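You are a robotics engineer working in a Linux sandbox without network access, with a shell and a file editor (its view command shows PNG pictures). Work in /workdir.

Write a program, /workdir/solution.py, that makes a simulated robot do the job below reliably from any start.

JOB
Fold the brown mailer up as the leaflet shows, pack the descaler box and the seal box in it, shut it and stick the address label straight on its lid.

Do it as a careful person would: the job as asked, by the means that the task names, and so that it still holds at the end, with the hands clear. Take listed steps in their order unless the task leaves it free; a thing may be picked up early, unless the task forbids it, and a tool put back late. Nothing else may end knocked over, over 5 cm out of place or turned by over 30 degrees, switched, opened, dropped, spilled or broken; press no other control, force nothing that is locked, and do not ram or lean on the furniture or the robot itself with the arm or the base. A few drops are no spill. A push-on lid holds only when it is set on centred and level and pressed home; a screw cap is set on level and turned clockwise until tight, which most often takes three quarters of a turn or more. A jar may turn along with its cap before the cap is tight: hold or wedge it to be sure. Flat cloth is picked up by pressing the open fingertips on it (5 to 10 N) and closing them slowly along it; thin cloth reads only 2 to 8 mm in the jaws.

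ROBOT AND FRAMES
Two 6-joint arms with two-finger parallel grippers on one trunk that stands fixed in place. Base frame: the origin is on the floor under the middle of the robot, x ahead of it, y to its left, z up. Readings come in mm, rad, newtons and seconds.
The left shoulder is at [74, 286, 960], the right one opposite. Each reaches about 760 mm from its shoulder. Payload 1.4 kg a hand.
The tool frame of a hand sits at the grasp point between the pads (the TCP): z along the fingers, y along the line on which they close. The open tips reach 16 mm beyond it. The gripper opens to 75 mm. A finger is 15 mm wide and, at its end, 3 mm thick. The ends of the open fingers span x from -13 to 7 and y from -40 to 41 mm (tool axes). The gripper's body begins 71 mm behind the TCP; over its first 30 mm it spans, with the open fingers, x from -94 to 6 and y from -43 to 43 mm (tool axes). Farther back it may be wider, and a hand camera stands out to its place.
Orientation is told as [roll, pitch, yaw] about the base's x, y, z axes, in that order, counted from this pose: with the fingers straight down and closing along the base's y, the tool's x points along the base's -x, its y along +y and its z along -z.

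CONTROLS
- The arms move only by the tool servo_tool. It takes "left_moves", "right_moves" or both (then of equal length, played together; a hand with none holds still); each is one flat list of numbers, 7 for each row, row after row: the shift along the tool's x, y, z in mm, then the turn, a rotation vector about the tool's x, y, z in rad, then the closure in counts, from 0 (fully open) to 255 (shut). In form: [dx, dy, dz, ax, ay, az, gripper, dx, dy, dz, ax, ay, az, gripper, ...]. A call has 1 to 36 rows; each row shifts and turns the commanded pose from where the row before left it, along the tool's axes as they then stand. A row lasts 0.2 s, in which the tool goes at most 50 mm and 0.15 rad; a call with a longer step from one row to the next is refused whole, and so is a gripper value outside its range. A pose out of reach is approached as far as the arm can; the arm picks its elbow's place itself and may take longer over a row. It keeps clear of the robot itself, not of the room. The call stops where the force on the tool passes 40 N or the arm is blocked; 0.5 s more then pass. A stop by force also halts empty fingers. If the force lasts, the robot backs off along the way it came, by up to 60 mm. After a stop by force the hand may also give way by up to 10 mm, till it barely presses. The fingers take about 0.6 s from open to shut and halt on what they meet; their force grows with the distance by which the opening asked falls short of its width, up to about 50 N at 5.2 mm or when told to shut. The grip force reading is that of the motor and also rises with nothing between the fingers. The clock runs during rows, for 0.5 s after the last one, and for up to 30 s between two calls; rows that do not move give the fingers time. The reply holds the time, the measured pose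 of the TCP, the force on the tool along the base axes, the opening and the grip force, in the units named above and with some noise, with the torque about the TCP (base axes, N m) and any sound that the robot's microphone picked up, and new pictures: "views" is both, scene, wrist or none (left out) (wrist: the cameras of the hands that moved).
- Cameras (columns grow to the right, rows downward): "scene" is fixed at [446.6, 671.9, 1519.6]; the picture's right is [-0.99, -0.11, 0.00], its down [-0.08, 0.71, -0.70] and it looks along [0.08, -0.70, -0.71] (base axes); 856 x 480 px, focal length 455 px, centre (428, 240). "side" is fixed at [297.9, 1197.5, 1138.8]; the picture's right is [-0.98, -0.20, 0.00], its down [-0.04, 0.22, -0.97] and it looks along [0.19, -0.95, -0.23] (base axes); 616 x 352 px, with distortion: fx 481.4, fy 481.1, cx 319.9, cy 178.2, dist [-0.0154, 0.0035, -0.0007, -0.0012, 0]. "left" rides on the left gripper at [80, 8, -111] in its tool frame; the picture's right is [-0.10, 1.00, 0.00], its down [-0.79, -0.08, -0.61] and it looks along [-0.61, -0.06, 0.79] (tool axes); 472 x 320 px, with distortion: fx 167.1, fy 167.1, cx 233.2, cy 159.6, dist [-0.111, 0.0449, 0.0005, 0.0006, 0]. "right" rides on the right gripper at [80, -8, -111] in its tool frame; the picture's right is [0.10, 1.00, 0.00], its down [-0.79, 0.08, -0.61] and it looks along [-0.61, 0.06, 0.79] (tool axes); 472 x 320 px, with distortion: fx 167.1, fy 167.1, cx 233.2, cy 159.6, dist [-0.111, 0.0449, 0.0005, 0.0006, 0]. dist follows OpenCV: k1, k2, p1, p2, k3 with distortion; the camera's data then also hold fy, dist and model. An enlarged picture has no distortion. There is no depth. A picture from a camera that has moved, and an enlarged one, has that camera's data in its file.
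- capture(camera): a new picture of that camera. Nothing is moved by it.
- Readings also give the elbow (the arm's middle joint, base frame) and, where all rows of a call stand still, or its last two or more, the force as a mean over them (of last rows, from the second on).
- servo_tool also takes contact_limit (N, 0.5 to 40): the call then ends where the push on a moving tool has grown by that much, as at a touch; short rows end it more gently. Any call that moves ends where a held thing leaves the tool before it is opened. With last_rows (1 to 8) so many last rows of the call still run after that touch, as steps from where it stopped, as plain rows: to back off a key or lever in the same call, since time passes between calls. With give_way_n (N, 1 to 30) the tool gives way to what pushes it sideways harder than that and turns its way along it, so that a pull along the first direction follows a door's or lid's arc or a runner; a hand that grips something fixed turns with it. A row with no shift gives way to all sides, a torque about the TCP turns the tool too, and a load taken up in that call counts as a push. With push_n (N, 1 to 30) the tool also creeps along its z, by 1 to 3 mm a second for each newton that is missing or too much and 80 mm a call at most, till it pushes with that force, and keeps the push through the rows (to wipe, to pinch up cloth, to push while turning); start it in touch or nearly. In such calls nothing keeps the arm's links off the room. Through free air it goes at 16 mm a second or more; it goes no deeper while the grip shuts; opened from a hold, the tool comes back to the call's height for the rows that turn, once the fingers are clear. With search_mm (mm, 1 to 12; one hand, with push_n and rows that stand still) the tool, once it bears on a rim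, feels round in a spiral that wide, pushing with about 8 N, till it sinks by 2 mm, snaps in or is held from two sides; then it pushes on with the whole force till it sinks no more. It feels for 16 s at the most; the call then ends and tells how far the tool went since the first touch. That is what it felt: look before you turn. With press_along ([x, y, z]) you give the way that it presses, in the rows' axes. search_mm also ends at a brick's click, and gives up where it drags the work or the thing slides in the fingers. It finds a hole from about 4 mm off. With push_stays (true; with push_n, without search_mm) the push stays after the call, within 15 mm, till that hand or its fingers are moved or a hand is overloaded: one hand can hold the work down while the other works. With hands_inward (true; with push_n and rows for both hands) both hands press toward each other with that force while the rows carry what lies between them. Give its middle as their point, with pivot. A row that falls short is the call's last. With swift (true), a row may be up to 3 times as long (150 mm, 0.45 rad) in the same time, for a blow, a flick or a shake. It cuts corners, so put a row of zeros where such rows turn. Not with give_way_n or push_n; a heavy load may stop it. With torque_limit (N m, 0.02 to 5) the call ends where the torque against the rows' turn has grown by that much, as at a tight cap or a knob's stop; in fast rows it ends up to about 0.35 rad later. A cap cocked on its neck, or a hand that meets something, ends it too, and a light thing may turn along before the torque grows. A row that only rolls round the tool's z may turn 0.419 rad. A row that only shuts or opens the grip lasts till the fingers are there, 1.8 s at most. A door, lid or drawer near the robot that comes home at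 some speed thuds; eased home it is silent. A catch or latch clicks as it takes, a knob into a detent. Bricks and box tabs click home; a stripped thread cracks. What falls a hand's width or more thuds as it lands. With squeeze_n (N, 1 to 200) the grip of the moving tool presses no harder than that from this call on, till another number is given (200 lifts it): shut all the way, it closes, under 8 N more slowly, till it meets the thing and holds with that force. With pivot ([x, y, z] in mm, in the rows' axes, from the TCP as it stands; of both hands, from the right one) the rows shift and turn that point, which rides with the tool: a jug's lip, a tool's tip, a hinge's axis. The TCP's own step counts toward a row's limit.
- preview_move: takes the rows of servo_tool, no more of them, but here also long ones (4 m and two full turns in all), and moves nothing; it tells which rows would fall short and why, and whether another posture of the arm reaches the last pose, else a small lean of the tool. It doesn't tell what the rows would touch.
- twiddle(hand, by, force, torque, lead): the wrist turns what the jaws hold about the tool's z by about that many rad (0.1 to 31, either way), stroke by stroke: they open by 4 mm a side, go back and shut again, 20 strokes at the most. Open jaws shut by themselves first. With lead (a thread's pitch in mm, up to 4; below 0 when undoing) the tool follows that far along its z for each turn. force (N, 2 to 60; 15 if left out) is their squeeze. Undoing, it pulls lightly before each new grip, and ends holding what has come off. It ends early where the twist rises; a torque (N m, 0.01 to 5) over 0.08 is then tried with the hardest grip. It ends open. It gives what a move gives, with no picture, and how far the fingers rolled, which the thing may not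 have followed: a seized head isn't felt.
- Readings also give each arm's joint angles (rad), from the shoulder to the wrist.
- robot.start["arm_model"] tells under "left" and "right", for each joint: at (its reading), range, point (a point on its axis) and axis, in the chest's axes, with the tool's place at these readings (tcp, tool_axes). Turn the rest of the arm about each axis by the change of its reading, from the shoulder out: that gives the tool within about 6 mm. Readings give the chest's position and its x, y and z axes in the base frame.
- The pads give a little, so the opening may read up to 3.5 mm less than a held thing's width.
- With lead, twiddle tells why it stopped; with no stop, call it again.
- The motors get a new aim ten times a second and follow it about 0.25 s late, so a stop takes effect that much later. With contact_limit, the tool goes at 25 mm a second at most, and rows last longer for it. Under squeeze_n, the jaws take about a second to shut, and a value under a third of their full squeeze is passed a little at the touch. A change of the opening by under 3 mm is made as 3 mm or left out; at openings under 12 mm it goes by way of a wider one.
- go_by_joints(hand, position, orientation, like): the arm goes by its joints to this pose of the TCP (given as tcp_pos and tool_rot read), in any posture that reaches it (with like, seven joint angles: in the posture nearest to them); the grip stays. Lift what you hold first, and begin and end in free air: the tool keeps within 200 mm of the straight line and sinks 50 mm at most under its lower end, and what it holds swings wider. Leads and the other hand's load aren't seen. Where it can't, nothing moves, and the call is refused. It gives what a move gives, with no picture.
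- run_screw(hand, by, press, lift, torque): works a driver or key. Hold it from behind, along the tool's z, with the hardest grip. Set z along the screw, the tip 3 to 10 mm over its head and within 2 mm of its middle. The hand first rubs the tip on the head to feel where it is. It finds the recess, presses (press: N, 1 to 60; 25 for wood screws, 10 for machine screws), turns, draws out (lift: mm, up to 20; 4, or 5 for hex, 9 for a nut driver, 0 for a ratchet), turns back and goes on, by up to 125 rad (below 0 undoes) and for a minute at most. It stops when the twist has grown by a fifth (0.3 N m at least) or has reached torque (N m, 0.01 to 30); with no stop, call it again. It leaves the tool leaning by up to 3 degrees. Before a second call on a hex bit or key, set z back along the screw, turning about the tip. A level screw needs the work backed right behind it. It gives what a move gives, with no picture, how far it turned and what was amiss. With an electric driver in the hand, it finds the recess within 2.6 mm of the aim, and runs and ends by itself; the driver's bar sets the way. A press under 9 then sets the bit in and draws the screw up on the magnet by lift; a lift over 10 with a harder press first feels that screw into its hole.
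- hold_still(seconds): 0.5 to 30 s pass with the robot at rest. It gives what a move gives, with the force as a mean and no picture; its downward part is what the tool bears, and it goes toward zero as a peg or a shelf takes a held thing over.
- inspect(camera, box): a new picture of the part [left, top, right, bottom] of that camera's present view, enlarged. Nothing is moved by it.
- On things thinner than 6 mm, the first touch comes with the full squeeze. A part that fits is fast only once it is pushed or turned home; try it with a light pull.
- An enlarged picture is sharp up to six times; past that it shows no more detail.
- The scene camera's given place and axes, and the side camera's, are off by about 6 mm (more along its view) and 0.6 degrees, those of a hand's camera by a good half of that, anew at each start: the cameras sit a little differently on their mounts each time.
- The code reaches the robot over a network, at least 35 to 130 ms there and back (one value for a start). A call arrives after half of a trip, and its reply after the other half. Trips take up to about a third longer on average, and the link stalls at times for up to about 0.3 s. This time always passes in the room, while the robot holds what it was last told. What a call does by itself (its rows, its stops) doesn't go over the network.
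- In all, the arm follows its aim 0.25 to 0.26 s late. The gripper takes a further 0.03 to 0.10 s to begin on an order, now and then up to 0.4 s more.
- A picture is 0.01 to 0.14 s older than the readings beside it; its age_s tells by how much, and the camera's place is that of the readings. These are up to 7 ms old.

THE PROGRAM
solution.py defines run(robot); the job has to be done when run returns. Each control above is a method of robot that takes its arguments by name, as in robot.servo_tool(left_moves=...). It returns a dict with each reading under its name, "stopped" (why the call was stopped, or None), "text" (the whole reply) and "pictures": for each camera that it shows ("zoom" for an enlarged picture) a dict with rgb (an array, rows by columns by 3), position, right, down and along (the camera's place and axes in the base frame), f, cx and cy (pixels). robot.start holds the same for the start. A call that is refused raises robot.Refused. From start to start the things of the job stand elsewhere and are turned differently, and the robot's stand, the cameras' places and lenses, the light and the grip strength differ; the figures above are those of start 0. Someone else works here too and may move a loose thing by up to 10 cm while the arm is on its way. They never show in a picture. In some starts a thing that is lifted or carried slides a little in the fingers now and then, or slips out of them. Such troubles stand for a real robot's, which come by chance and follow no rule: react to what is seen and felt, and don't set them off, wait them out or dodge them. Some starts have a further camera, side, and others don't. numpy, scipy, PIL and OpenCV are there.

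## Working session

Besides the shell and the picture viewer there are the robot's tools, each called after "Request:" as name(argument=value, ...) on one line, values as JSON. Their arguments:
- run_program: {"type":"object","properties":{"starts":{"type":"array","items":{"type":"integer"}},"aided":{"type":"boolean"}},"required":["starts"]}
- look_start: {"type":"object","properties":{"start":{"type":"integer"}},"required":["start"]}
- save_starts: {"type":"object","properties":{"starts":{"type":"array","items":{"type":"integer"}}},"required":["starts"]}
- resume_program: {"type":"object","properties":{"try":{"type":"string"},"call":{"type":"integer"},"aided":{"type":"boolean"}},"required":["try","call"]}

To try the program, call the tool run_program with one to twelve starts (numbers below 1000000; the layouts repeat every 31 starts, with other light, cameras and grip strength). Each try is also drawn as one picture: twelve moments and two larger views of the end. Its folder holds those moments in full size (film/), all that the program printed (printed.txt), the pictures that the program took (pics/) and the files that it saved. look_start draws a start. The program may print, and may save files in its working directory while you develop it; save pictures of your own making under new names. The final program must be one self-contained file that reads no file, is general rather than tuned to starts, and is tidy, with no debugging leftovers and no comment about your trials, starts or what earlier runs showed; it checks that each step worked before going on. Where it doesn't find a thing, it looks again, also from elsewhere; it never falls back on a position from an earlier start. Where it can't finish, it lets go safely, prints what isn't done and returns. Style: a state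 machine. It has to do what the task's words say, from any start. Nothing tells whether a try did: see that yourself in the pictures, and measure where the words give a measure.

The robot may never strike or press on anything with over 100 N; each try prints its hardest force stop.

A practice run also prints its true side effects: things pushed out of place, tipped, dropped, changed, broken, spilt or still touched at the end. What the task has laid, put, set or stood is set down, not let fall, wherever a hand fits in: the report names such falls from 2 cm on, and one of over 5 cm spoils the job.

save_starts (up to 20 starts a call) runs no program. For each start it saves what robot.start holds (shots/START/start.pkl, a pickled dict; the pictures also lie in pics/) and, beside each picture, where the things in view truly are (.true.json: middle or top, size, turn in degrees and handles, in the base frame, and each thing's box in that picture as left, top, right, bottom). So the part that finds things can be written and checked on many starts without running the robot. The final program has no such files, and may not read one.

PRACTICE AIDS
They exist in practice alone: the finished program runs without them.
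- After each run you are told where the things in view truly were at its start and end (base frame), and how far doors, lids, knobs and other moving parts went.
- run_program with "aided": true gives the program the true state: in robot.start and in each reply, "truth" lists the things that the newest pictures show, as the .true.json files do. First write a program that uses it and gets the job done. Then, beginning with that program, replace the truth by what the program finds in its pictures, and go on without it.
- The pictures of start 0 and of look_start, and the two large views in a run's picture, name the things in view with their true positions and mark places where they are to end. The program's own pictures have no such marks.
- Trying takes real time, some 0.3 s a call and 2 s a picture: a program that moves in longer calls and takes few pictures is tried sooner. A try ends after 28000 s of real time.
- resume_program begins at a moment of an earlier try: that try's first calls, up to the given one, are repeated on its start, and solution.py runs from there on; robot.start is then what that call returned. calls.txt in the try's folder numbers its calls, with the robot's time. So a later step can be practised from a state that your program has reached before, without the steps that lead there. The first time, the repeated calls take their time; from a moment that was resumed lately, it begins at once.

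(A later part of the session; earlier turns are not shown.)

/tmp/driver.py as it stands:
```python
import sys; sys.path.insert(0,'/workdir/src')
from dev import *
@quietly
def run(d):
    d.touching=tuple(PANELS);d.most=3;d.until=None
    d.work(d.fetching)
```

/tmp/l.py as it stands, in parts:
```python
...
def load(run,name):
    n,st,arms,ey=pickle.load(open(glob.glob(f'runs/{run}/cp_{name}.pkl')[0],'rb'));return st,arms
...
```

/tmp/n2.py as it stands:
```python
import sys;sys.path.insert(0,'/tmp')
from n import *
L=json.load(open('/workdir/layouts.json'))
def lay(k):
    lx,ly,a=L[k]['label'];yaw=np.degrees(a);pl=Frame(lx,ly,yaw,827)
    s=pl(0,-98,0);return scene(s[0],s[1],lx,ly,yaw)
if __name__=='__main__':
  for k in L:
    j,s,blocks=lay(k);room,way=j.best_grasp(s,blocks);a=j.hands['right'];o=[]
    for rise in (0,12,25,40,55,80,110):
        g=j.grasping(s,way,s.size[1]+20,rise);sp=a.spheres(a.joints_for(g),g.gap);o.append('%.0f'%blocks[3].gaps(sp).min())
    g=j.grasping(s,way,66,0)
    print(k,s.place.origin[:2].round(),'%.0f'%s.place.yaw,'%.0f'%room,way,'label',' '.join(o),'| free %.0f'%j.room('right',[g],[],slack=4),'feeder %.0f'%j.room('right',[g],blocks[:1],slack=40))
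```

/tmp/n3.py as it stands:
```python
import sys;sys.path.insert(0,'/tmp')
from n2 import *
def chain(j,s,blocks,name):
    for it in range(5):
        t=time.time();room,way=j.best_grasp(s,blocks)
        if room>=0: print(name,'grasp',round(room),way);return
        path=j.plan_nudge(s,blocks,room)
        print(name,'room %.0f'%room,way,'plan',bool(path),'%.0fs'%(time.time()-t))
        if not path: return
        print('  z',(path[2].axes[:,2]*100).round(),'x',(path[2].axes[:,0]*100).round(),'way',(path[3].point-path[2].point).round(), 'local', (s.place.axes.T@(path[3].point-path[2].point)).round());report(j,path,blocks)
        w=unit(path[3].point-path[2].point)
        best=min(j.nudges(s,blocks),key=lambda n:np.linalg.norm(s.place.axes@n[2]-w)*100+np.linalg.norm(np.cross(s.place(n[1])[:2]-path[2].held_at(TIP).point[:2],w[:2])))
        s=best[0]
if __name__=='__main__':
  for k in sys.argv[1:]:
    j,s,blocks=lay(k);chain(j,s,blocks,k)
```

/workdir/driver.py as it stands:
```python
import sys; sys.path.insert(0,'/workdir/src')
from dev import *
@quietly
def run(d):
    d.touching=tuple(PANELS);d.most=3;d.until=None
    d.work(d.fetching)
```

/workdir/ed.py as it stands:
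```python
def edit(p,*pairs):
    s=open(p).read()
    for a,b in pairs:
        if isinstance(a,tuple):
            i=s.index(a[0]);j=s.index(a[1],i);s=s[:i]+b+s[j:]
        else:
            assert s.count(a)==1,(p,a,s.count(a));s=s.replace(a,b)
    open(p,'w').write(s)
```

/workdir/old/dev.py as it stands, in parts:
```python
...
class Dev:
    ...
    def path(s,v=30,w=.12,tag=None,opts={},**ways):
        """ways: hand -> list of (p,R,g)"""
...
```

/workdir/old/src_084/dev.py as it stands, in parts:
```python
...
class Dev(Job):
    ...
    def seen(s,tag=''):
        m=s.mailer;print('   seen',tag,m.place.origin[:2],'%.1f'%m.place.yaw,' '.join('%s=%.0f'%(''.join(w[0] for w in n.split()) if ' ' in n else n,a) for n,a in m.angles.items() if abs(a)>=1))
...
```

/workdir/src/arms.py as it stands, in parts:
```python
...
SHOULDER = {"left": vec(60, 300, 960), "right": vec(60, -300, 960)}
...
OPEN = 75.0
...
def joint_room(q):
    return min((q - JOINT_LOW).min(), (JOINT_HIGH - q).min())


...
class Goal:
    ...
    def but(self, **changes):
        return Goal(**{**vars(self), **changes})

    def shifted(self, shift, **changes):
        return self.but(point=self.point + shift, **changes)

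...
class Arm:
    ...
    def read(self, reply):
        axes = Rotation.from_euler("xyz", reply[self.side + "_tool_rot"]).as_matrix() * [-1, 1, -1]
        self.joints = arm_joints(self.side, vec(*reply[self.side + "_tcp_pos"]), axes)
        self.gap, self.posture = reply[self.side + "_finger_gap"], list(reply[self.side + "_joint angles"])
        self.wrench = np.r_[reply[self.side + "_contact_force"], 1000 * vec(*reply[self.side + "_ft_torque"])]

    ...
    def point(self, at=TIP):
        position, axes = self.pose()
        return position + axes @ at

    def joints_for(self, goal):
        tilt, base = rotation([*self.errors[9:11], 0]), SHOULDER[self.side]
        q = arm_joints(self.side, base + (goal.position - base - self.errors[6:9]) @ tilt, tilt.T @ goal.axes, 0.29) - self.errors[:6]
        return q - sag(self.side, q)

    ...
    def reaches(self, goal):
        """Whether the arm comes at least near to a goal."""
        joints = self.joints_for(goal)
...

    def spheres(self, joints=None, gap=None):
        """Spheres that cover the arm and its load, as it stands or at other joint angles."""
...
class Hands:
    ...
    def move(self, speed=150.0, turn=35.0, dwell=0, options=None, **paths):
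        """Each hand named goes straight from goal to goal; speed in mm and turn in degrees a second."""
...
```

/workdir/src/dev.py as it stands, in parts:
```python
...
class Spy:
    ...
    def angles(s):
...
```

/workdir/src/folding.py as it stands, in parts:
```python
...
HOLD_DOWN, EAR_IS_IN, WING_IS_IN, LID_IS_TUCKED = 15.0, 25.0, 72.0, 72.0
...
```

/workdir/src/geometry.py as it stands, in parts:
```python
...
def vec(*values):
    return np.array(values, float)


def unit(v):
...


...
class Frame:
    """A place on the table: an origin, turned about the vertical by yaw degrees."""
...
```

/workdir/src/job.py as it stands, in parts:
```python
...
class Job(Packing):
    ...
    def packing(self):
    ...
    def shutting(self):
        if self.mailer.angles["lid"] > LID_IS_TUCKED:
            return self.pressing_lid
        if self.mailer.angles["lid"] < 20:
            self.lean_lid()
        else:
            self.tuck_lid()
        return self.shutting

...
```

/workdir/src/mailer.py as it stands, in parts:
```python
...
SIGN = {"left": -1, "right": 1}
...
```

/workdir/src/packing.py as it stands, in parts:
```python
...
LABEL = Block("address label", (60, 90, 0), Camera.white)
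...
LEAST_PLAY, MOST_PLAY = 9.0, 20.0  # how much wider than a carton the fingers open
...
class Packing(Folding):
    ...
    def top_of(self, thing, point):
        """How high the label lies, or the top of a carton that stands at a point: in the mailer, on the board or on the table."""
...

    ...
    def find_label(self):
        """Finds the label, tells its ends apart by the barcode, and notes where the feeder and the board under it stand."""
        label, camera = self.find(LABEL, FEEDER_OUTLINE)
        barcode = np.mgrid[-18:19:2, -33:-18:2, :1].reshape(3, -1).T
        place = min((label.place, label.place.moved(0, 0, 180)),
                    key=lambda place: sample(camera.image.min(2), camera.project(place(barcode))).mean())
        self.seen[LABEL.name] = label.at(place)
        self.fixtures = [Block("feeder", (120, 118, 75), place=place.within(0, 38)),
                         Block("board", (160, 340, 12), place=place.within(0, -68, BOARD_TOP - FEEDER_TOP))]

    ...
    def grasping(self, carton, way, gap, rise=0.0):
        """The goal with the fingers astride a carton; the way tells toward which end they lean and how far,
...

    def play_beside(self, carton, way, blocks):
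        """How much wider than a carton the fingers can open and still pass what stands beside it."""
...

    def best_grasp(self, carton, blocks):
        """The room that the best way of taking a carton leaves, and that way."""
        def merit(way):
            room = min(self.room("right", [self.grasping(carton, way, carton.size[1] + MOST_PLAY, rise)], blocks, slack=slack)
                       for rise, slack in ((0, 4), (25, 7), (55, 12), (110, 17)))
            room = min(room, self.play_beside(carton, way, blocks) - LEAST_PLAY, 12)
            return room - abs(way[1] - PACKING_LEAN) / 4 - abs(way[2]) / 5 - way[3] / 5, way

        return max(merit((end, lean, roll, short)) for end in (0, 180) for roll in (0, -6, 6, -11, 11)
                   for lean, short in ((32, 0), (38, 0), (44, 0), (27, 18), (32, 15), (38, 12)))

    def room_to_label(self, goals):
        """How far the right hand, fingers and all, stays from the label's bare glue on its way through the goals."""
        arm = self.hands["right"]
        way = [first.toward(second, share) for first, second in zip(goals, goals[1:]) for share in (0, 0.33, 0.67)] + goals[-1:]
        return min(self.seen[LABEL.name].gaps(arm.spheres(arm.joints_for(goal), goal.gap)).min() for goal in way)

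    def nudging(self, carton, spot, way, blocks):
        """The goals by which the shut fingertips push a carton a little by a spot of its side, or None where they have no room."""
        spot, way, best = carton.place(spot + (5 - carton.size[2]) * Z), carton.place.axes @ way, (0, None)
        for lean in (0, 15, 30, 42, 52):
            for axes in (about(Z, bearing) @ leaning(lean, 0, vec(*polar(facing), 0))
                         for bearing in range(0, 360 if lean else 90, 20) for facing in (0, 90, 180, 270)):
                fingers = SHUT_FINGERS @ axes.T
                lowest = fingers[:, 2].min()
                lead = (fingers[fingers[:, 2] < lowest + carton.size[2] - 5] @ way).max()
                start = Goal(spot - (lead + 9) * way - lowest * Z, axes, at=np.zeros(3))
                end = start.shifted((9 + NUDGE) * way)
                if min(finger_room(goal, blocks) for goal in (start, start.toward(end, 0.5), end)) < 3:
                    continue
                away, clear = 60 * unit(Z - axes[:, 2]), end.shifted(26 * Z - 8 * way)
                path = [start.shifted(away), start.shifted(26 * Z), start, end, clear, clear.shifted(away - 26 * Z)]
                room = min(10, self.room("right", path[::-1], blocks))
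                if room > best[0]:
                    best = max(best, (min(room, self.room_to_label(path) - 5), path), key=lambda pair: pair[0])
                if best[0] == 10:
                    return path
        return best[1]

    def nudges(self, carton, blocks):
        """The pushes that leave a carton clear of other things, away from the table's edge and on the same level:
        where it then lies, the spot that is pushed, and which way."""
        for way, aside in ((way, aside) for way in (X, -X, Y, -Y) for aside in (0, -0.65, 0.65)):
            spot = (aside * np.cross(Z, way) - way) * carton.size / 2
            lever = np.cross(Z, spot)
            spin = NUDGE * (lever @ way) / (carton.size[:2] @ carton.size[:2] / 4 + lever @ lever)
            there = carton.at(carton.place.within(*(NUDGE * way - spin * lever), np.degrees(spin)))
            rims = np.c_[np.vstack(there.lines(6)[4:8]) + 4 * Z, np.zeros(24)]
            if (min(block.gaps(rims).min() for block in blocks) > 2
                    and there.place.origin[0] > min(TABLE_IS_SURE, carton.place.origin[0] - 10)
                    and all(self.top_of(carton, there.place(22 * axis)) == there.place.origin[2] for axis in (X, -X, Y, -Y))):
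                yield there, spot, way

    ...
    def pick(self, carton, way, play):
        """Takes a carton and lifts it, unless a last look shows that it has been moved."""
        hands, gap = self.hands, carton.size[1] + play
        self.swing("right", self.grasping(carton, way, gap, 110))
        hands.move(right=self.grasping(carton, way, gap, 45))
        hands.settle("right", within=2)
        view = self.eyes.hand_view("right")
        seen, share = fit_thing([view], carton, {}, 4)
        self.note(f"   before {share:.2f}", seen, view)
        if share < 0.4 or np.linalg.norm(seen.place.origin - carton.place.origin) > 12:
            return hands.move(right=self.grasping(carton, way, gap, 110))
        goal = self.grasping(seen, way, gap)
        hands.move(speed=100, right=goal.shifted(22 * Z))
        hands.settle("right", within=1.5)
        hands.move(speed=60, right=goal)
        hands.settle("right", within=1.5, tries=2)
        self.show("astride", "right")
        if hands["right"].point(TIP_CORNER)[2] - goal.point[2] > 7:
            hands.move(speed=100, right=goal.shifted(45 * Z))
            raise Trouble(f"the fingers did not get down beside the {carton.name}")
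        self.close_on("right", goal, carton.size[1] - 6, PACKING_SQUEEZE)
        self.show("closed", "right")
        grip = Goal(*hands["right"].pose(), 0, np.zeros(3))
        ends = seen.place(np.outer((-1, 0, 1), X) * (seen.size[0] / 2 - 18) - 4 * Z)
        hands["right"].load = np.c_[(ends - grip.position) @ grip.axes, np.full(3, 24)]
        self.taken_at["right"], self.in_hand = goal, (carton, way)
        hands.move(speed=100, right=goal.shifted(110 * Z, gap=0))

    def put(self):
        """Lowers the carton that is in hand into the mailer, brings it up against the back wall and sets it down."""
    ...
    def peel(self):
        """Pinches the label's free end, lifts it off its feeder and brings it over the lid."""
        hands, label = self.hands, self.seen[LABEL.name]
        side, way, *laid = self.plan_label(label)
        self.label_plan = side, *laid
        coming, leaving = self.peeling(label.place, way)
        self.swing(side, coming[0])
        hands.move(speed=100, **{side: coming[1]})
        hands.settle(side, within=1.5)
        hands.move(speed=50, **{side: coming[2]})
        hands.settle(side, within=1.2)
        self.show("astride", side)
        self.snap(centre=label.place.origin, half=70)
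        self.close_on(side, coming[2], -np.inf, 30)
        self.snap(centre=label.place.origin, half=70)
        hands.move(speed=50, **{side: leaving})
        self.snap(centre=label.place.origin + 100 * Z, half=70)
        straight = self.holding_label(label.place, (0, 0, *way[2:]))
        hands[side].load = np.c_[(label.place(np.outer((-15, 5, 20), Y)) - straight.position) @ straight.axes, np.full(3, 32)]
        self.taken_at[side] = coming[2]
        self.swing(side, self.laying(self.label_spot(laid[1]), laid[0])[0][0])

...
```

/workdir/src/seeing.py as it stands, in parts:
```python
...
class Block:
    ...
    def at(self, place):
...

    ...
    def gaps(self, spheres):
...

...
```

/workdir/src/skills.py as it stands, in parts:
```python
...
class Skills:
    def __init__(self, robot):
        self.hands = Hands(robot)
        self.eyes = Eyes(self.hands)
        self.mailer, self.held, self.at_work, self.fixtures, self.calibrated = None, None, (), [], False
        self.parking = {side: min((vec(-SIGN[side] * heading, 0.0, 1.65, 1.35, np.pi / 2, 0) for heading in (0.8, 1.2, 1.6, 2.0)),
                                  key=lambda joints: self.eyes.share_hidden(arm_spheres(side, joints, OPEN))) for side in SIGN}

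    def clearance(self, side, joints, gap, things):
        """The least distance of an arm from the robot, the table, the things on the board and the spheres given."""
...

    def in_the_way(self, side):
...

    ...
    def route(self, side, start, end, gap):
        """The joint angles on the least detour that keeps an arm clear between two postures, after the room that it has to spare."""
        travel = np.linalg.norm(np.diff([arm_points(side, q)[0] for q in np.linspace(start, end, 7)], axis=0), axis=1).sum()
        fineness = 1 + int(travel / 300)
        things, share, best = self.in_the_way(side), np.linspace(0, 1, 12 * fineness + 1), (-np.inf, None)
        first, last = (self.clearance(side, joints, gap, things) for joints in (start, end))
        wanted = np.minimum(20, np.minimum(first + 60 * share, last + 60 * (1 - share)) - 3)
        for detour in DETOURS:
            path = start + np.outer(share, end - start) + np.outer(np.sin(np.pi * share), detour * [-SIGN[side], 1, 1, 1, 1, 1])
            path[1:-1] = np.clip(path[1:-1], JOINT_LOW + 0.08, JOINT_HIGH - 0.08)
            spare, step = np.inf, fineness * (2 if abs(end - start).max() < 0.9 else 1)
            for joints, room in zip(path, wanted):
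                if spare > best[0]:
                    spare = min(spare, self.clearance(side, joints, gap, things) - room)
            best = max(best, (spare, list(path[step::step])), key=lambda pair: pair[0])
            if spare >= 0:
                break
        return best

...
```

```bash
cd /workdir && grep -n "LID_IS_TUCKED *[,=]" src/*.py && cat > /tmp/e.py <<'EOF'
from ed import edit
edit('src/packing.py',
('''goal.point[2] > 7:
            hands.move(speed=100, right=goal.shifted(45 * Z))
''','''goal.point[2] > 13:
            hands.move(speed=100, right=[goal.shifted(45 * Z), self.grasping(carton, way, gap, 110)])
'''),
('''        hands.move(speed=100, right=goal.shifted(110 * Z, gap=0))

''','''        hands.move(speed=100, right=[goal.shifted(45 * Z, gap=0), self.grasping(carton, way, 0, 110)])

'''),
('''        self.seen[LABEL.name] = label.at(place)
''','''        self.seen[LABEL.name] = label.at(place)
        self.sticky = [self.seen[LABEL.name]]
'''),
('''        self.taken_at[side] = coming[2]
''','''        self.taken_at[side], self.sticky = coming[2], []
'''))
edit('src/skills.py',
('''        self.mailer, self.held, self.at_work, self.fixtures, self.calibrated = None, None, (), [], False
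''','''        self.mailer, self.held, self.at_work, self.fixtures, self.sticky, self.calibrated = None, None, (), [], [], False
'''),
('''        things, share, best = self.in_the_way(side), np.linspace(0, 1, 12 * fineness + 1), (-np.inf, None)
        first, last = (self.clearance(side, joints, gap, things) for joints in (start, end))
        wanted = np.minimum(20, np.minimum(first + 60 * share, last + 60 * (1 - share)) - 3)
''','''        things, share, best = self.in_the_way(side), np.linspace(0, 1, 12 * fineness + 1)[:, None], (-np.inf, None)

        def rooms(joints):
            return vec(self.clearance(side, joints, gap, things),
                       *(thing.gaps(self.hands[side].spheres(joints, gap)).min() for thing in self.sticky))

        wanted = np.minimum(20, np.minimum(rooms(start) + 60 * share, rooms(end) + 60 * (1 - share)) - 3)
'''),
('''            path = start + np.outer(share, end - start) + np.outer(np.sin(np.pi * share), detour * [-SIGN[side], 1, 1, 1, 1, 1])
''','''            path = start + share * (end - start) + np.sin(np.pi * share) * detour * [-SIGN[side], 1, 1, 1, 1, 1]
'''),
('''                    spare = min(spare, self.clearance(side, joints, gap, things) - room)
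''','''                    spare = min(spare, (rooms(joints) - room).min())
'''))
edit('src/job.py',
('''        if self.mailer.angles["lid"] < 20:
''','''        if self.mailer.angles["lid"] < LID_IS_LEANING:
'''))
EOF
PYTHONPATH=. python3 /tmp/e.py; grep -n "def vec" -A3 src/geometry.py; sed -n 1,28p src/folding.py; grep -n "clearance\|def route" src/*.py mock.py
```

```text
src/folding.py:7:HOLD_DOWN, EAR_IS_IN, WING_IS_IN, LID_IS_TUCKED = 15.0, 25.0, 72.0, 72.0
17:def vec(*values):
18-    return np.array(values, float)
19-
20-
from skills import *

# ---------------------------------------------------------------- folding and shutting the mailer

TURNING_SPOT, WALL_SPOT = Frame(395, 280, 0), Frame(410, 235, 10)
ROLLING_SPOT, LEFT_SIDE_SPOT = Frame(388, 250, -78), Frame(410, 225, -84)
HOLD_DOWN, EAR_IS_IN, WING_IS_IN, LID_IS_TUCKED = 15.0, 25.0, 72.0, 72.0
PALM = vec(6, 0, -67)
EAR_KNOTS = (-36, 40, 100, 150)
EAR_STROKES = {  # how far back a right ear may stand, where it is touched, and at each knot the fingers' lean and where they face
    "back": (-46, (141, 96), ((-54, 20, 276), (-47, 25, 268), (-46, 42, 233), (-54, 55, 214))),
    "front": (-3, (136, -98), ((-46, 3, 249), (-46, 12, 249), (-46, 45, 249), (-62, 30, 249))),
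}
LIFT_KNOTS = (20, 34, 46, 58, 66, 78)
LIFT_STROKE = (  # at each knot, the fingers' lean along u and v, their opening, and the share of the force that goes toward the crease
    (18, 56, 68, 0), (28, 49, 60, 0), (34, 42, 51, 0), (36, 36, 44, 0), (36, 49, 42, 0.2), (36, 58, 42, 0.3))
ROLL = (  # the inner and the outer fingertip, and the force, each outward and upward
    ((63, 108), (116, 55), (-2, -1.5)), ((45, 85), (99, 40), (-2, -3)), ((42, 64), (99, 38), (-1, -2.5)),
    ((48, 40), (99, 30), (-1, -2)), ((54, 20), (99, 20), (-1, -2)), ((56, 8), (99, 9), (-1, -2)))
ROLL_ANEW = (((88, 94), (138, 46), (-1, 0.5)), ((62, 96), (116, 54), (-2.5, 0.5)), ((45, 88), (99, 54), (-3, 0)),
             ((42, 64), (99, 46), (-2.5, -0.5)), ((48, 40), (99, 32), (-1.5, -1.5)), *ROLL[4:])
GUIDING_GAPS = 9.2, 9.0, 9.5, 8.6, 9.2, 9.8, 8.0
TUCK = (  # the lid's and the flap's angle, the fingers' lean and slack, and the force backward and downward
    (42, 78, 0, 20, 1.3, 1.6), (46, 92, 3, 10, 2.2, 2), (48, 106, 10, 5, 2.8, 2), (50, 118, 18, 3, 3, 1.8),
    (58, 118, 26, 2, 2.4, 2.2), (66, 120, 33, 2, 2, 2.6), (72, 124, 36, 2, 1.5, 3))


class Folding(Skills):
src/skills.py:35:    def clearance(self, side, joints, gap, things):
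src/skills.py:79:                    room = min(room, self.clearance(side, self.hands[side].joints_for(goal), OPEN, things) - 15)
src/skills.py:89:    def route(self, side, start, end, gap):
src/skills.py:96:            return vec(self.clearance(side, joints, gap, things),
mock.py:1:"""dry run: python3 mock.py START ; ideal arms, drawn pictures; reports clearances"""
```

```bash
cd /workdir && cat > /tmp/e.py <<'EOF'
from ed import edit
edit('src/folding.py',
('''HOLD_DOWN, EAR_IS_IN, WING_IS_IN, LID_IS_TUCKED = 15.0, 25.0, 72.0, 72.0
''','''HOLD_DOWN, EAR_IS_IN, WING_IS_IN, LID_IS_LEANING, LID_IS_TUCKED = 15.0, 25.0, 72.0, 12.0, 72.0
'''))
EOF
PYTHONPATH=. python3 /tmp/e.py; cat > /tmp/n5.py <<'EOF'
import sys;sys.path.insert(0,'/tmp')
from n2 import *
j,s,blocks=lay('3');a=j.hands['right'];j.note=lambda *a:None
for yaw in (106,112,118):
  for ctr in ((579,-188),):
    c=s.at(Frame(*ctr,yaw,770));room,way=j.best_grasp(c,blocks)
    g=j.grasping(c,way,0);print(yaw,round(room),way,g.point.round(),[(r,'%.2f'%joint_room(a.joints_for(g.shifted(r*Z))),'%.2f'%np.sin(a.joints_for(g.shifted(r*Z))[4])) for r in (0,45,92,110)])
    for name,w in (('up-back',78*unit(Z-g.axes[:,2])),('back',-70*g.axes[:,2]),('up',70*Z),('shoulder',60*unit(SHOULDER['right']+300*Z-g.point))):
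        top=g.shifted(w);o=[]
        for sticky in ([],[blocks[3]]):
            j.sticky=sticky;t=time.time();spare,path=j.route('right',a.joints_for(top),j.parking['right'],OPEN if 0 else 46)
            qs=[a.joints_for(top)]+path;d=min(blocks[3].gaps(a.spheres(p+(q-p)*u,46)).min() for p,q in zip(qs,qs[1:]) for u in np.linspace(0,1,8))
            o.append('spare %.0f label %.0f (%.1fs)'%(spare,d,time.time()-t))
        print('    ',name,a.reaches(top),'way label %.0f'%j.room_to_label([g.but(gap=46),top.but(gap=46)]),o)
EOF
python3 /tmp/n5.py
```

```text
106 -9 (0, 38, -6, 0) [ 578. -186.  754.] [(0, '0.10', '0.78'), (45, '0.04', '0.78'), (92, '0.04', '0.78'), (110, '0.01', '0.78')]
     up-back True way label 2 ['spare 3 label 14 (0.2s)', 'spare 3 label 14 (0.2s)']
     back True way label 2 ['spare 0 label 29 (0.2s)', 'spare 0 label 29 (0.2s)']
     up True way label 2 ['spare 3 label 11 (0.2s)', 'spare 3 label 11 (0.2s)']
     shoulder True way label -8 ['spare 0 label -2 (0.2s)', 'spare 0 label -2 (0.2s)']
112 -7 (180, 38, 0, 0) [ 580. -190.  754.] [(0, '0.20', '0.79'), (45, '0.09', '0.79'), (92, '0.04', '0.79'), (110, '0.04', '0.79')]
     up-back True way label 1 ['spare 3 label 15 (0.2s)', 'spare 2 label 15 (0.2s)']
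     back True way label 1 ['spare 0 label 6 (0.2s)', 'spare 1 label 8 (0.3s)']
     up True way label 1 ['spare 3 label 21 (0.2s)', 'spare 3 label 21 (0.2s)']
     shoulder True way label -9 ['spare 0 label -9 (0.2s)', 'spare 0 label -9 (0.2s)']
118 -8 (180, 38, 0, 0) [ 580. -190.  754.] [(0, '0.39', '0.79'), (45, '0.32', '0.79'), (92, '0.15', '0.79'), (110, '0.04', '0.79')]
     up-back True way label -2 ['spare 3 label 18 (0.2s)', 'spare 1 label 18 (0.2s)']
     back True way label -2 ['spare 0 label 5 (0.2s)', 'spare 1 label 8 (0.3s)']
     up True way label -2 ['spare 3 label 25 (0.2s)', 'spare 3 label 25 (0.2s)']
     shoulder True way label -9 ['spare 0 label -9 (0.2s)', 'spare 0 label -9 (0.2s)']
```

```bash
cd /workdir && cat > /tmp/n6.py <<'EOF'
import sys;sys.path.insert(0,'/tmp')
from n3 import *
import cv2
j,s,blocks=lay('3');a=j.hands['right'];j.note=lambda *a:None
# where the seal box lay, from the wrist picture after the nudge
for n in (675,688):
    d=json.load(open(f'/workdir/runs/136_start189/pics/{n}_right.json'));im=cv2.imread(f'/workdir/runs/136_start189/pics/{n}_right.png').astype(int)
    def back(mask,z):
        ys,xs=np.nonzero(mask);p=cv2.undistortPoints(np.float32(np.c_[xs,ys])[:,None],np.array([[d['f'],0,d['cx']],[0,d['f'],d['cy']],[0,0,1]]),np.array(d['dist']))[:,0]
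        r=p[:,:1]*d['right']+p[:,1:]*d['down']+d['along'];P=d['position']+r*((z-d['position'][2])/r[:,2])[:,None];return cv2.minAreaRect(np.float32(P[:,:2]))
    m=((im[...,2]>130)&(im[...,0]<55)&(im[...,1]>100)).astype('uint8');m=cv2.morphologyEx(m,cv2.MORPH_CLOSE,np.ones((5,5)));k,l,st,_=cv2.connectedComponentsWithStats(m);m=l==1+st[1:,4].argmax()
    print(n,back(m,766))
for ctr,yaw in (((579,-188),118),((582,-189),119),((583,-187),117),((585,-190),120)):
    chain(j,s.at(Frame(*ctr,yaw,770)),blocks,str(ctr)+str(yaw))
EOF
time python3 -W ignore /tmp/n6.py | grep -v leg
```

```text
675 ((572.6712036132812, -152.23291015625), (48.793601989746094, 79.50791931152344), 9.254695892333984)
688 ((585.302734375, -177.64356994628906), (48.289981842041016, 77.73025512695312), 22.205463409423828)
(579, -188)118 room -8 (180, 38, 0, 0) plan True 4s
  z [ 12.  66. -74.] x [-98.  17.   0.] way [33. 17.  0.] local [  0. -37.   0.]
(579, -188)118 grasp 9 (180, 38, 6, 0)
(582, -189)119 room -7 (180, 38, 0, 0) plan True 4s
  z [ 12.  66. -74.] x [-98.  17.   0.] way [32. 18.  0.] local [  0. -37.   0.]
(582, -189)119 grasp 11 (180, 38, 6, 0)
(583, -187)117 room -6 (180, 38, 0, 0) plan True 4s
  z [ 20.  17. -97.] x [-64.  77.   0.] way [33. 17.  0.] local [ -0. -37.   0.]
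(583, -187)117 grasp 9 (180, 38, 0, 0)
(585, -190)120 room -6 (180, 38, 0, 0) plan True 4s
  z [ 13.  22. -97.] x [-87.  50.   0.] way [32. 18.  0.] local [  0. -37.   0.]
(585, -190)120 grasp 11 (180, 38, 6, 0)
real	0m18.738s
user	0m18.781s
sys	0m0.104s
```

```bash
cd /workdir && python3 - <<'EOF'
import glob,re,collections
D=collections.defaultdict(list)
for f in sorted(glob.glob('runs/1[12][0-9]_*/log.txt')):
    for m in re.finditer(r'grasp (-?\d+) \((\d+), (\d+), (-?\d+), (\d+)\)',open(f).read()):
        D[(int(m[3]),abs(int(m[4])),int(m[5]))].append(int(m[1]))
for k in sorted(D): print(k,sorted(D[k]))
EOF
cat > /tmp/e.py <<'EOF'
from ed import edit
edit('src/packing.py',
('''            room = min(self.room("right", [self.grasping(carton, way, carton.size[1] + MOST_PLAY, rise)], blocks, slack=slack)
                       for rise, slack in ((0, 4), (25, 7), (55, 12), (110, 17)))
            room = min(room, self.play_beside(carton, way, blocks) - LEAST_PLAY, 12)
''','''            goals = [self.grasping(carton, way, carton.size[1] + MOST_PLAY, rise) for rise in (0, 25, 55, 110)]
            room = min(self.room("right", [goal], blocks, slack=slack) for goal, slack in zip(goals, (4, 7, 12, 17)))
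            room = min(room, self.play_beside(carton, way, blocks) - LEAST_PLAY, 12)
            if room > -12:
                room = min(room, 2 * self.room_to_label(goals[:3]) - 8)
'''),
('''all(self.top_of(carton, there.place(22 * axis)) == there.place.origin[2] for axis''','''all(abs(self.top_of(carton, there.place(22 * axis)) - there.place.origin[2]) < 1 for axis'''))
s=open('src/packing.py').read()
a=s.index('    def room_to_label');b=s.index('    def nudging')
blk=s[a:b];s=s[:a]+s[b:];c=s.index('    def best_grasp');open('src/packing.py','w').write(s[:c]+blk+s[c:])
EOF
PYTHONPATH=. python3 /tmp/e.py; (time python3 /tmp/n2.py | cut -c1-90) 2>&1
```

```text
(32, 6, 0) [-16, -13, -4]
(32, 11, 0) [-92, -90, -89, -37, -36, -35, -25, -11, -1, 3, 3, 5]
(38, 0, 0) [-11, -11, -9, -4, -3, -3, -2, -2, 7, 12, 12, 12, 12, 12, 12, 12, 12, 12, 12, 12, 12, 12, 12, 12, 12, 12, 12, 12, 12, 12, 12, 12, 12, 12, 12, 12, 12, 12, 12, 12, 12, 12, 12, 12, 12, 12, 12, 12, 12, 12, 12, 12, 12, 12, 12, 12, 12, 12, 12, 12, 12, 12, 12, 12, 12, 12, 12]
(38, 6, 0) [-18, -11, -10, -1, 10, 11]
(38, 6, 12) [-14, -13, 1]
(38, 11, 0) [-83, -59, -52, -15, -3, 0, 1, 3, 4, 4, 4, 5, 5, 5, 5, 5, 7, 7, 8, 8, 9, 9, 10, 10]
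(38, 11, 12) [2, 3, 3, 3, 3, 3, 4, 4, 4, 5, 5, 5, 5, 5, 5, 5, 5, 6, 6, 6, 6, 6, 6, 7, 7, 7, 7, 7]
(44, 0, 0) [3, 10, 10, 10]
(44, 6, 0) [3, 9]
(44, 11, 0) [-39, -37, -33, -32, -29, -26, -25, -21, -16, -10, -10, -6, -4, 1, 1, 2, 3, 5]
0 [ 587. -335.] -17 5 (0, 38, 11, 12) label 10 9 10 11 13 23 49 | free 41 feeder 29
1 [ 479. -179.] -139 5 (180, 38, -11, 12) label 10 9 10 11 13 23 49 | free 41 feeder 29
2 [ 436. -169.] -39 4 (0, 38, 11, 12) label 10 9 10 11 13 23 49 | free 41 feeder 29
3 [ 570. -159.] 106 -15 (0, 32, -6, 0) label -13 -12 -5 1 5 14 35 | free 33 feeder 8
4 [ 464. -159.] -84 5 (180, 38, -11, 12) label 10 10 10 11 13 23 49 | free 41 feeder 29
5 [ 593. -115.] 107 -16 (180, 32, 11, 0) label -12 -14 -5 -5 -4 3 26 | free 9 feeder 2
6 [ 475. -314.] -167 5 (180, 38, -11, 12) label 10 9 10 11 13 23 49 | free 41 feeder 29
7 [ 554. -280.] 120 6 (180, 38, -11, 12) label 10 10 10 11 13 23 49 | free 41 feeder 29
8 [ 612. -137.] 163 6 (180, 38, -11, 12) label 10 10 10 11 14 23 49 | free 41 feeder 30
9 [ 561. -125.] -118 4 (180, 38, -11, 12) label 10 9 10 11 13 23 49 | free 41 feeder 29
10 [544. -90.] -83 5 (180, 38, -11, 12) label 10 9 10 11 13 23 49 | free 41 feeder 29
11 [ 416. -243.] -59 5 (0, 38, 11, 12) label 10 9 10 11 13 23 49 | free 41 feeder 29
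12 [ 621. -164.] -62 5 (0, 38, 11, 12) label 10 9 10 11 13 23 49 | free 36 feeder 29
13 [ 385. -329.] -8 5 (0, 38, 11, 12) label 10 10 10 11 13 23 49 | free 21 feeder 21
14 [ 549. -285.] -52 4 (0, 38, 11, 12) label 10 9 10 11 13 23 49 | free 41 feeder 29
15 [ 341. -311.] 162 2 (180, 32, -11, 0) label 7 10 11 12 14 23 49 | free 6 feeder 6
16 [ 421. -310.] 106 5 (180, 38, -11, 12) label 10 10 10 11 13 23 49 | free 41 feeder 29
17 [ 462. -163.] -100 4 (180, 38, -11, 12) label 10 9 10 11 13 23 49 | free 41 feeder 29
18 [ 498. -267.] 67 5 (0, 38, 11, 12) label 10 10 10 11 13 23 49 | free 41 feeder 29
19 [ 548. -176.] 57 6 (0, 38, 11, 12) label 11 10 10 11 14 23 49 | free 41 feeder 30
20 [ 456. -181.] -36 4 (0, 38, 11, 12) label 10 9 10 11 13 23 49 | free 41 feeder 29
21 [ 619. -179.] 24 6 (0, 38, 11, 12) label 10 10 10 11 14 23 49 | free 41 feeder 30
22 [ 548. -172.] 176 6 (180, 38, -11, 12) label 10 10 10 11 14 23 49 | free 41 feeder 30
23 [ 598. -344.] -18 5 (0, 38, 11, 12) label 10 9 10 11 13 23 49 | free 41 feeder 29
24 [ 423. -256.] 80 5 (0, 38, 11, 12) label 10 10 10 11 13 23 49 | free 41 feeder 29
25 [ 457. -169.] 80 5 (0, 38, 11, 12) label 10 10 10 11 13 23 49 | free 41 feeder 29
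26 [ 341. -189.] -20 -5 (0, 32, 11, 0) label 6 9 11 11 13 23 49 | free -1 feeder -1
27 [ 318. -158.] -74 5 (180, 38, -11, 12) label 10 10 10 11 13 23 49 | free 38 feeder 29
28 [ 574. -138.] 171 6 (180, 38, -11, 12) label 10 10 10 11 14 23 49 | free 41 feeder 30
29 [ 504. -162.] 76 6 (0, 38, 11, 12) label 10 10 10 11 13 23 49 | free 41 feeder 29
30 [ 440. -181.] -35 4 (0, 38, 11, 12) label 10 9 10 11 13 23 49 | free 41 feeder 29

real	0m16.176s
user	0m15.890s
sys	0m0.380s
```

```bash
cd /workdir && (python3 -W ignore /tmp/n3.py 5 > /tmp/o5.txt &) ; time python3 -W ignore /tmp/n3.py 3 26 15 | grep -v leg; sleep 15; grep -v leg /tmp/o5.txt
```

```text
3 room -15 (0, 32, -6, 0) plan True 41s
  z [ 38. -32. -87.] x [-64. -77.  -0.] way [ 10. -36.   0.] local [-37.   0.   0.]
3 room -14 (180, 38, 6, 0) plan True 7s
  z [ 12.  66. -74.] x [-98.  17.   0.] way [34. 14.  0.] local [  0. -37.   0.]
3 grasp 7 (180, 38, 11, 0)
26 room -5 (0, 32, 11, 0) plan True 4s
  z [   0.    0. -100.] x [-34.  94.   0.] way [ 35. -13.   0.] local [37. -0.  0.]
26 grasp 4 (0, 32, 11, 0)
15 grasp 2 (180, 32, -11, 0)
real	0m54.126s
user	0m52.914s
sys	0m0.096s
```

```bash
cd /workdir && cp driver.py solution.py && (python3 mock.py 7 2>&1 | tail -4); grep -v leg /tmp/o5.txt; python3 -W ignore /tmp/n6.py | grep -v leg | tail -12; cp old/solution_136.py solution.py
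```

```text
MOCK shutting pin 177 {'right feeder': -9}
MOCK shutting pin 178 {'right feeder': -9}
MOCK shutting lift_off 195 {'right feeder': -7}
mock done []
5 room -16 (180, 32, 11, 0) plan True 59s
  z [ 25.  43. -87.] x [-87.  50.   0.] way [-11.  35.   0.] local [37.  0.  0.]
5 room -14 (0, 38, -6, 0) plan True 28s
  z [ 47. -17. -87.] x [-34. -94.  -0.] way [36.  7.  0.] local [  0. -37.   0.]
5 room -2 (0, 38, -6, 0) plan True 5s
  z [ 33.  58. -74.] x [-87.  50.   0.] way [ 2. 37.  0.] local [37. -0.  0.]
5 grasp 10 (0, 38, -11, 0)
(579, -188)118 room -15 (180, 38, 11, 0) plan True 6s
  z [ 12.  66. -74.] x [-98.  17.   0.] way [33. 17.  0.] local [  0. -37.   0.]
(579, -188)118 grasp 7 (180, 38, 6, 0)
(582, -189)119 room -15 (180, 38, 6, 0) plan True 7s
  z [ 12.  66. -74.] x [-98.  17.   0.] way [32. 18.  0.] local [  0. -37.   0.]
(582, -189)119 grasp 11 (180, 38, 6, 0)
(583, -187)117 room -14 (180, 38, 6, 0) plan True 5s
  z [ 20.  17. -97.] x [-64.  77.   0.] way [33. 17.  0.] local [ -0. -37.   0.]
(583, -187)117 grasp 9 (180, 38, 0, 0)
(585, -190)120 room -14 (180, 38, 6, 0) plan True 6s
  z [ 13.  22. -97.] x [-87.  50.   0.] way [32. 18.  0.] local [  0. -37.   0.]
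(585, -190)120 grasp 11 (180, 38, 6, 0)
```

```bash
cd /workdir && python3 build.py && cp solution.py old/solution_137.py && cp -r src old/src_137 && diff old/solution_136.py solution.py
```

```text
2713 lines
1104c1104
<         self.mailer, self.held, self.at_work, self.fixtures, self.calibrated = None, None, (), [], False
---
>         self.mailer, self.held, self.at_work, self.fixtures, self.sticky, self.calibrated = None, None, (), [], [], False
1166,1168c1166,1172
<         things, share, best = self.in_the_way(side), np.linspace(0, 1, 12 * fineness + 1), (-np.inf, None)
<         first, last = (self.clearance(side, joints, gap, things) for joints in (start, end))
<         wanted = np.minimum(20, np.minimum(first + 60 * share, last + 60 * (1 - share)) - 3)
---
>         things, share, best = self.in_the_way(side), np.linspace(0, 1, 12 * fineness + 1)[:, None], (-np.inf, None)
> 
>         def rooms(joints):
>             return vec(self.clearance(side, joints, gap, things),
>                        *(thing.gaps(self.hands[side].spheres(joints, gap)).min() for thing in self.sticky))
> 
>         wanted = np.minimum(20, np.minimum(rooms(start) + 60 * share, rooms(end) + 60 * (1 - share)) - 3)
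1170c1174
<             path = start + np.outer(share, end - start) + np.outer(np.sin(np.pi * share), detour * [-SIGN[side], 1, 1, 1, 1, 1])
---
>             path = start + share * (end - start) + np.sin(np.pi * share) * detour * [-SIGN[side], 1, 1, 1, 1, 1]
1175c1179
<                     spare = min(spare, self.clearance(side, joints, gap, things) - room)
---
>                     spare = min(spare, (rooms(joints) - room).min())
1407c1411
< HOLD_DOWN, EAR_IS_IN, WING_IS_IN, LID_IS_TUCKED = 15.0, 25.0, 72.0, 72.0
---
> HOLD_DOWN, EAR_IS_IN, WING_IS_IN, LID_IS_LEANING, LID_IS_TUCKED = 15.0, 25.0, 72.0, 12.0, 72.0
2098a2103
>         self.sticky = [self.seen[LABEL.name]]
2115a2121,2126
>     def room_to_label(self, goals):
>         """How far the right hand, fingers and all, stays from the label's bare glue on its way through the goals."""
>         arm = self.hands["right"]
>         way = [first.toward(second, share) for first, second in zip(goals, goals[1:]) for share in (0, 0.33, 0.67)] + goals[-1:]
>         return min(self.seen[LABEL.name].gaps(arm.spheres(arm.joints_for(goal), goal.gap)).min() for goal in way)
> 
2119,2120c2130,2131
<             room = min(self.room("right", [self.grasping(carton, way, carton.size[1] + MOST_PLAY, rise)], blocks, slack=slack)
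<                        for rise, slack in ((0, 4), (25, 7), (55, 12), (110, 17)))
---
>             goals = [self.grasping(carton, way, carton.size[1] + MOST_PLAY, rise) for rise in (0, 25, 55, 110)]
>             room = min(self.room("right", [goal], blocks, slack=slack) for goal, slack in zip(goals, (4, 7, 12, 17)))
2121a2133,2134
>             if room > -12:
>                 room = min(room, 2 * self.room_to_label(goals[:3]) - 8)
2127,2132d2139
<     def room_to_label(self, goals):
<         """How far the right hand, fingers and all, stays from the label's bare glue on its way through the goals."""
<         arm = self.hands["right"]
<         way = [first.toward(second, share) for first, second in zip(goals, goals[1:]) for share in (0, 0.33, 0.67)] + goals[-1:]
<         return min(self.seen[LABEL.name].gaps(arm.spheres(arm.joints_for(goal), goal.gap)).min() for goal in way)
< 
2166c2173
<                     and all(self.top_of(carton, there.place(22 * axis)) == there.place.origin[2] for axis in (X, -X, Y, -Y))):
---
>                     and all(abs(self.top_of(carton, there.place(22 * axis)) - there.place.origin[2]) < 1 for axis in (X, -X, Y, -Y))):
2212,2213c2219,2220
<         if hands["right"].point(TIP_CORNER)[2] - goal.point[2] > 7:
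<             hands.move(speed=100, right=goal.shifted(45 * Z))
---
>         if hands["right"].point(TIP_CORNER)[2] - goal.point[2] > 13:
>             hands.move(speed=100, right=[goal.shifted(45 * Z), self.grasping(carton, way, gap, 110)])
2220c2227
<         hands.move(speed=100, right=goal.shifted(110 * Z, gap=0))
---
>         hands.move(speed=100, right=[goal.shifted(45 * Z, gap=0), self.grasping(carton, way, 0, 110)])
2362c2369
<         self.taken_at[side] = coming[2]
---
>         self.taken_at[side], self.sticky = coming[2], []
2659c2666
<         if self.mailer.angles["lid"] < 20:
---
>         if self.mailer.angles["lid"] < LID_IS_LEANING:
```

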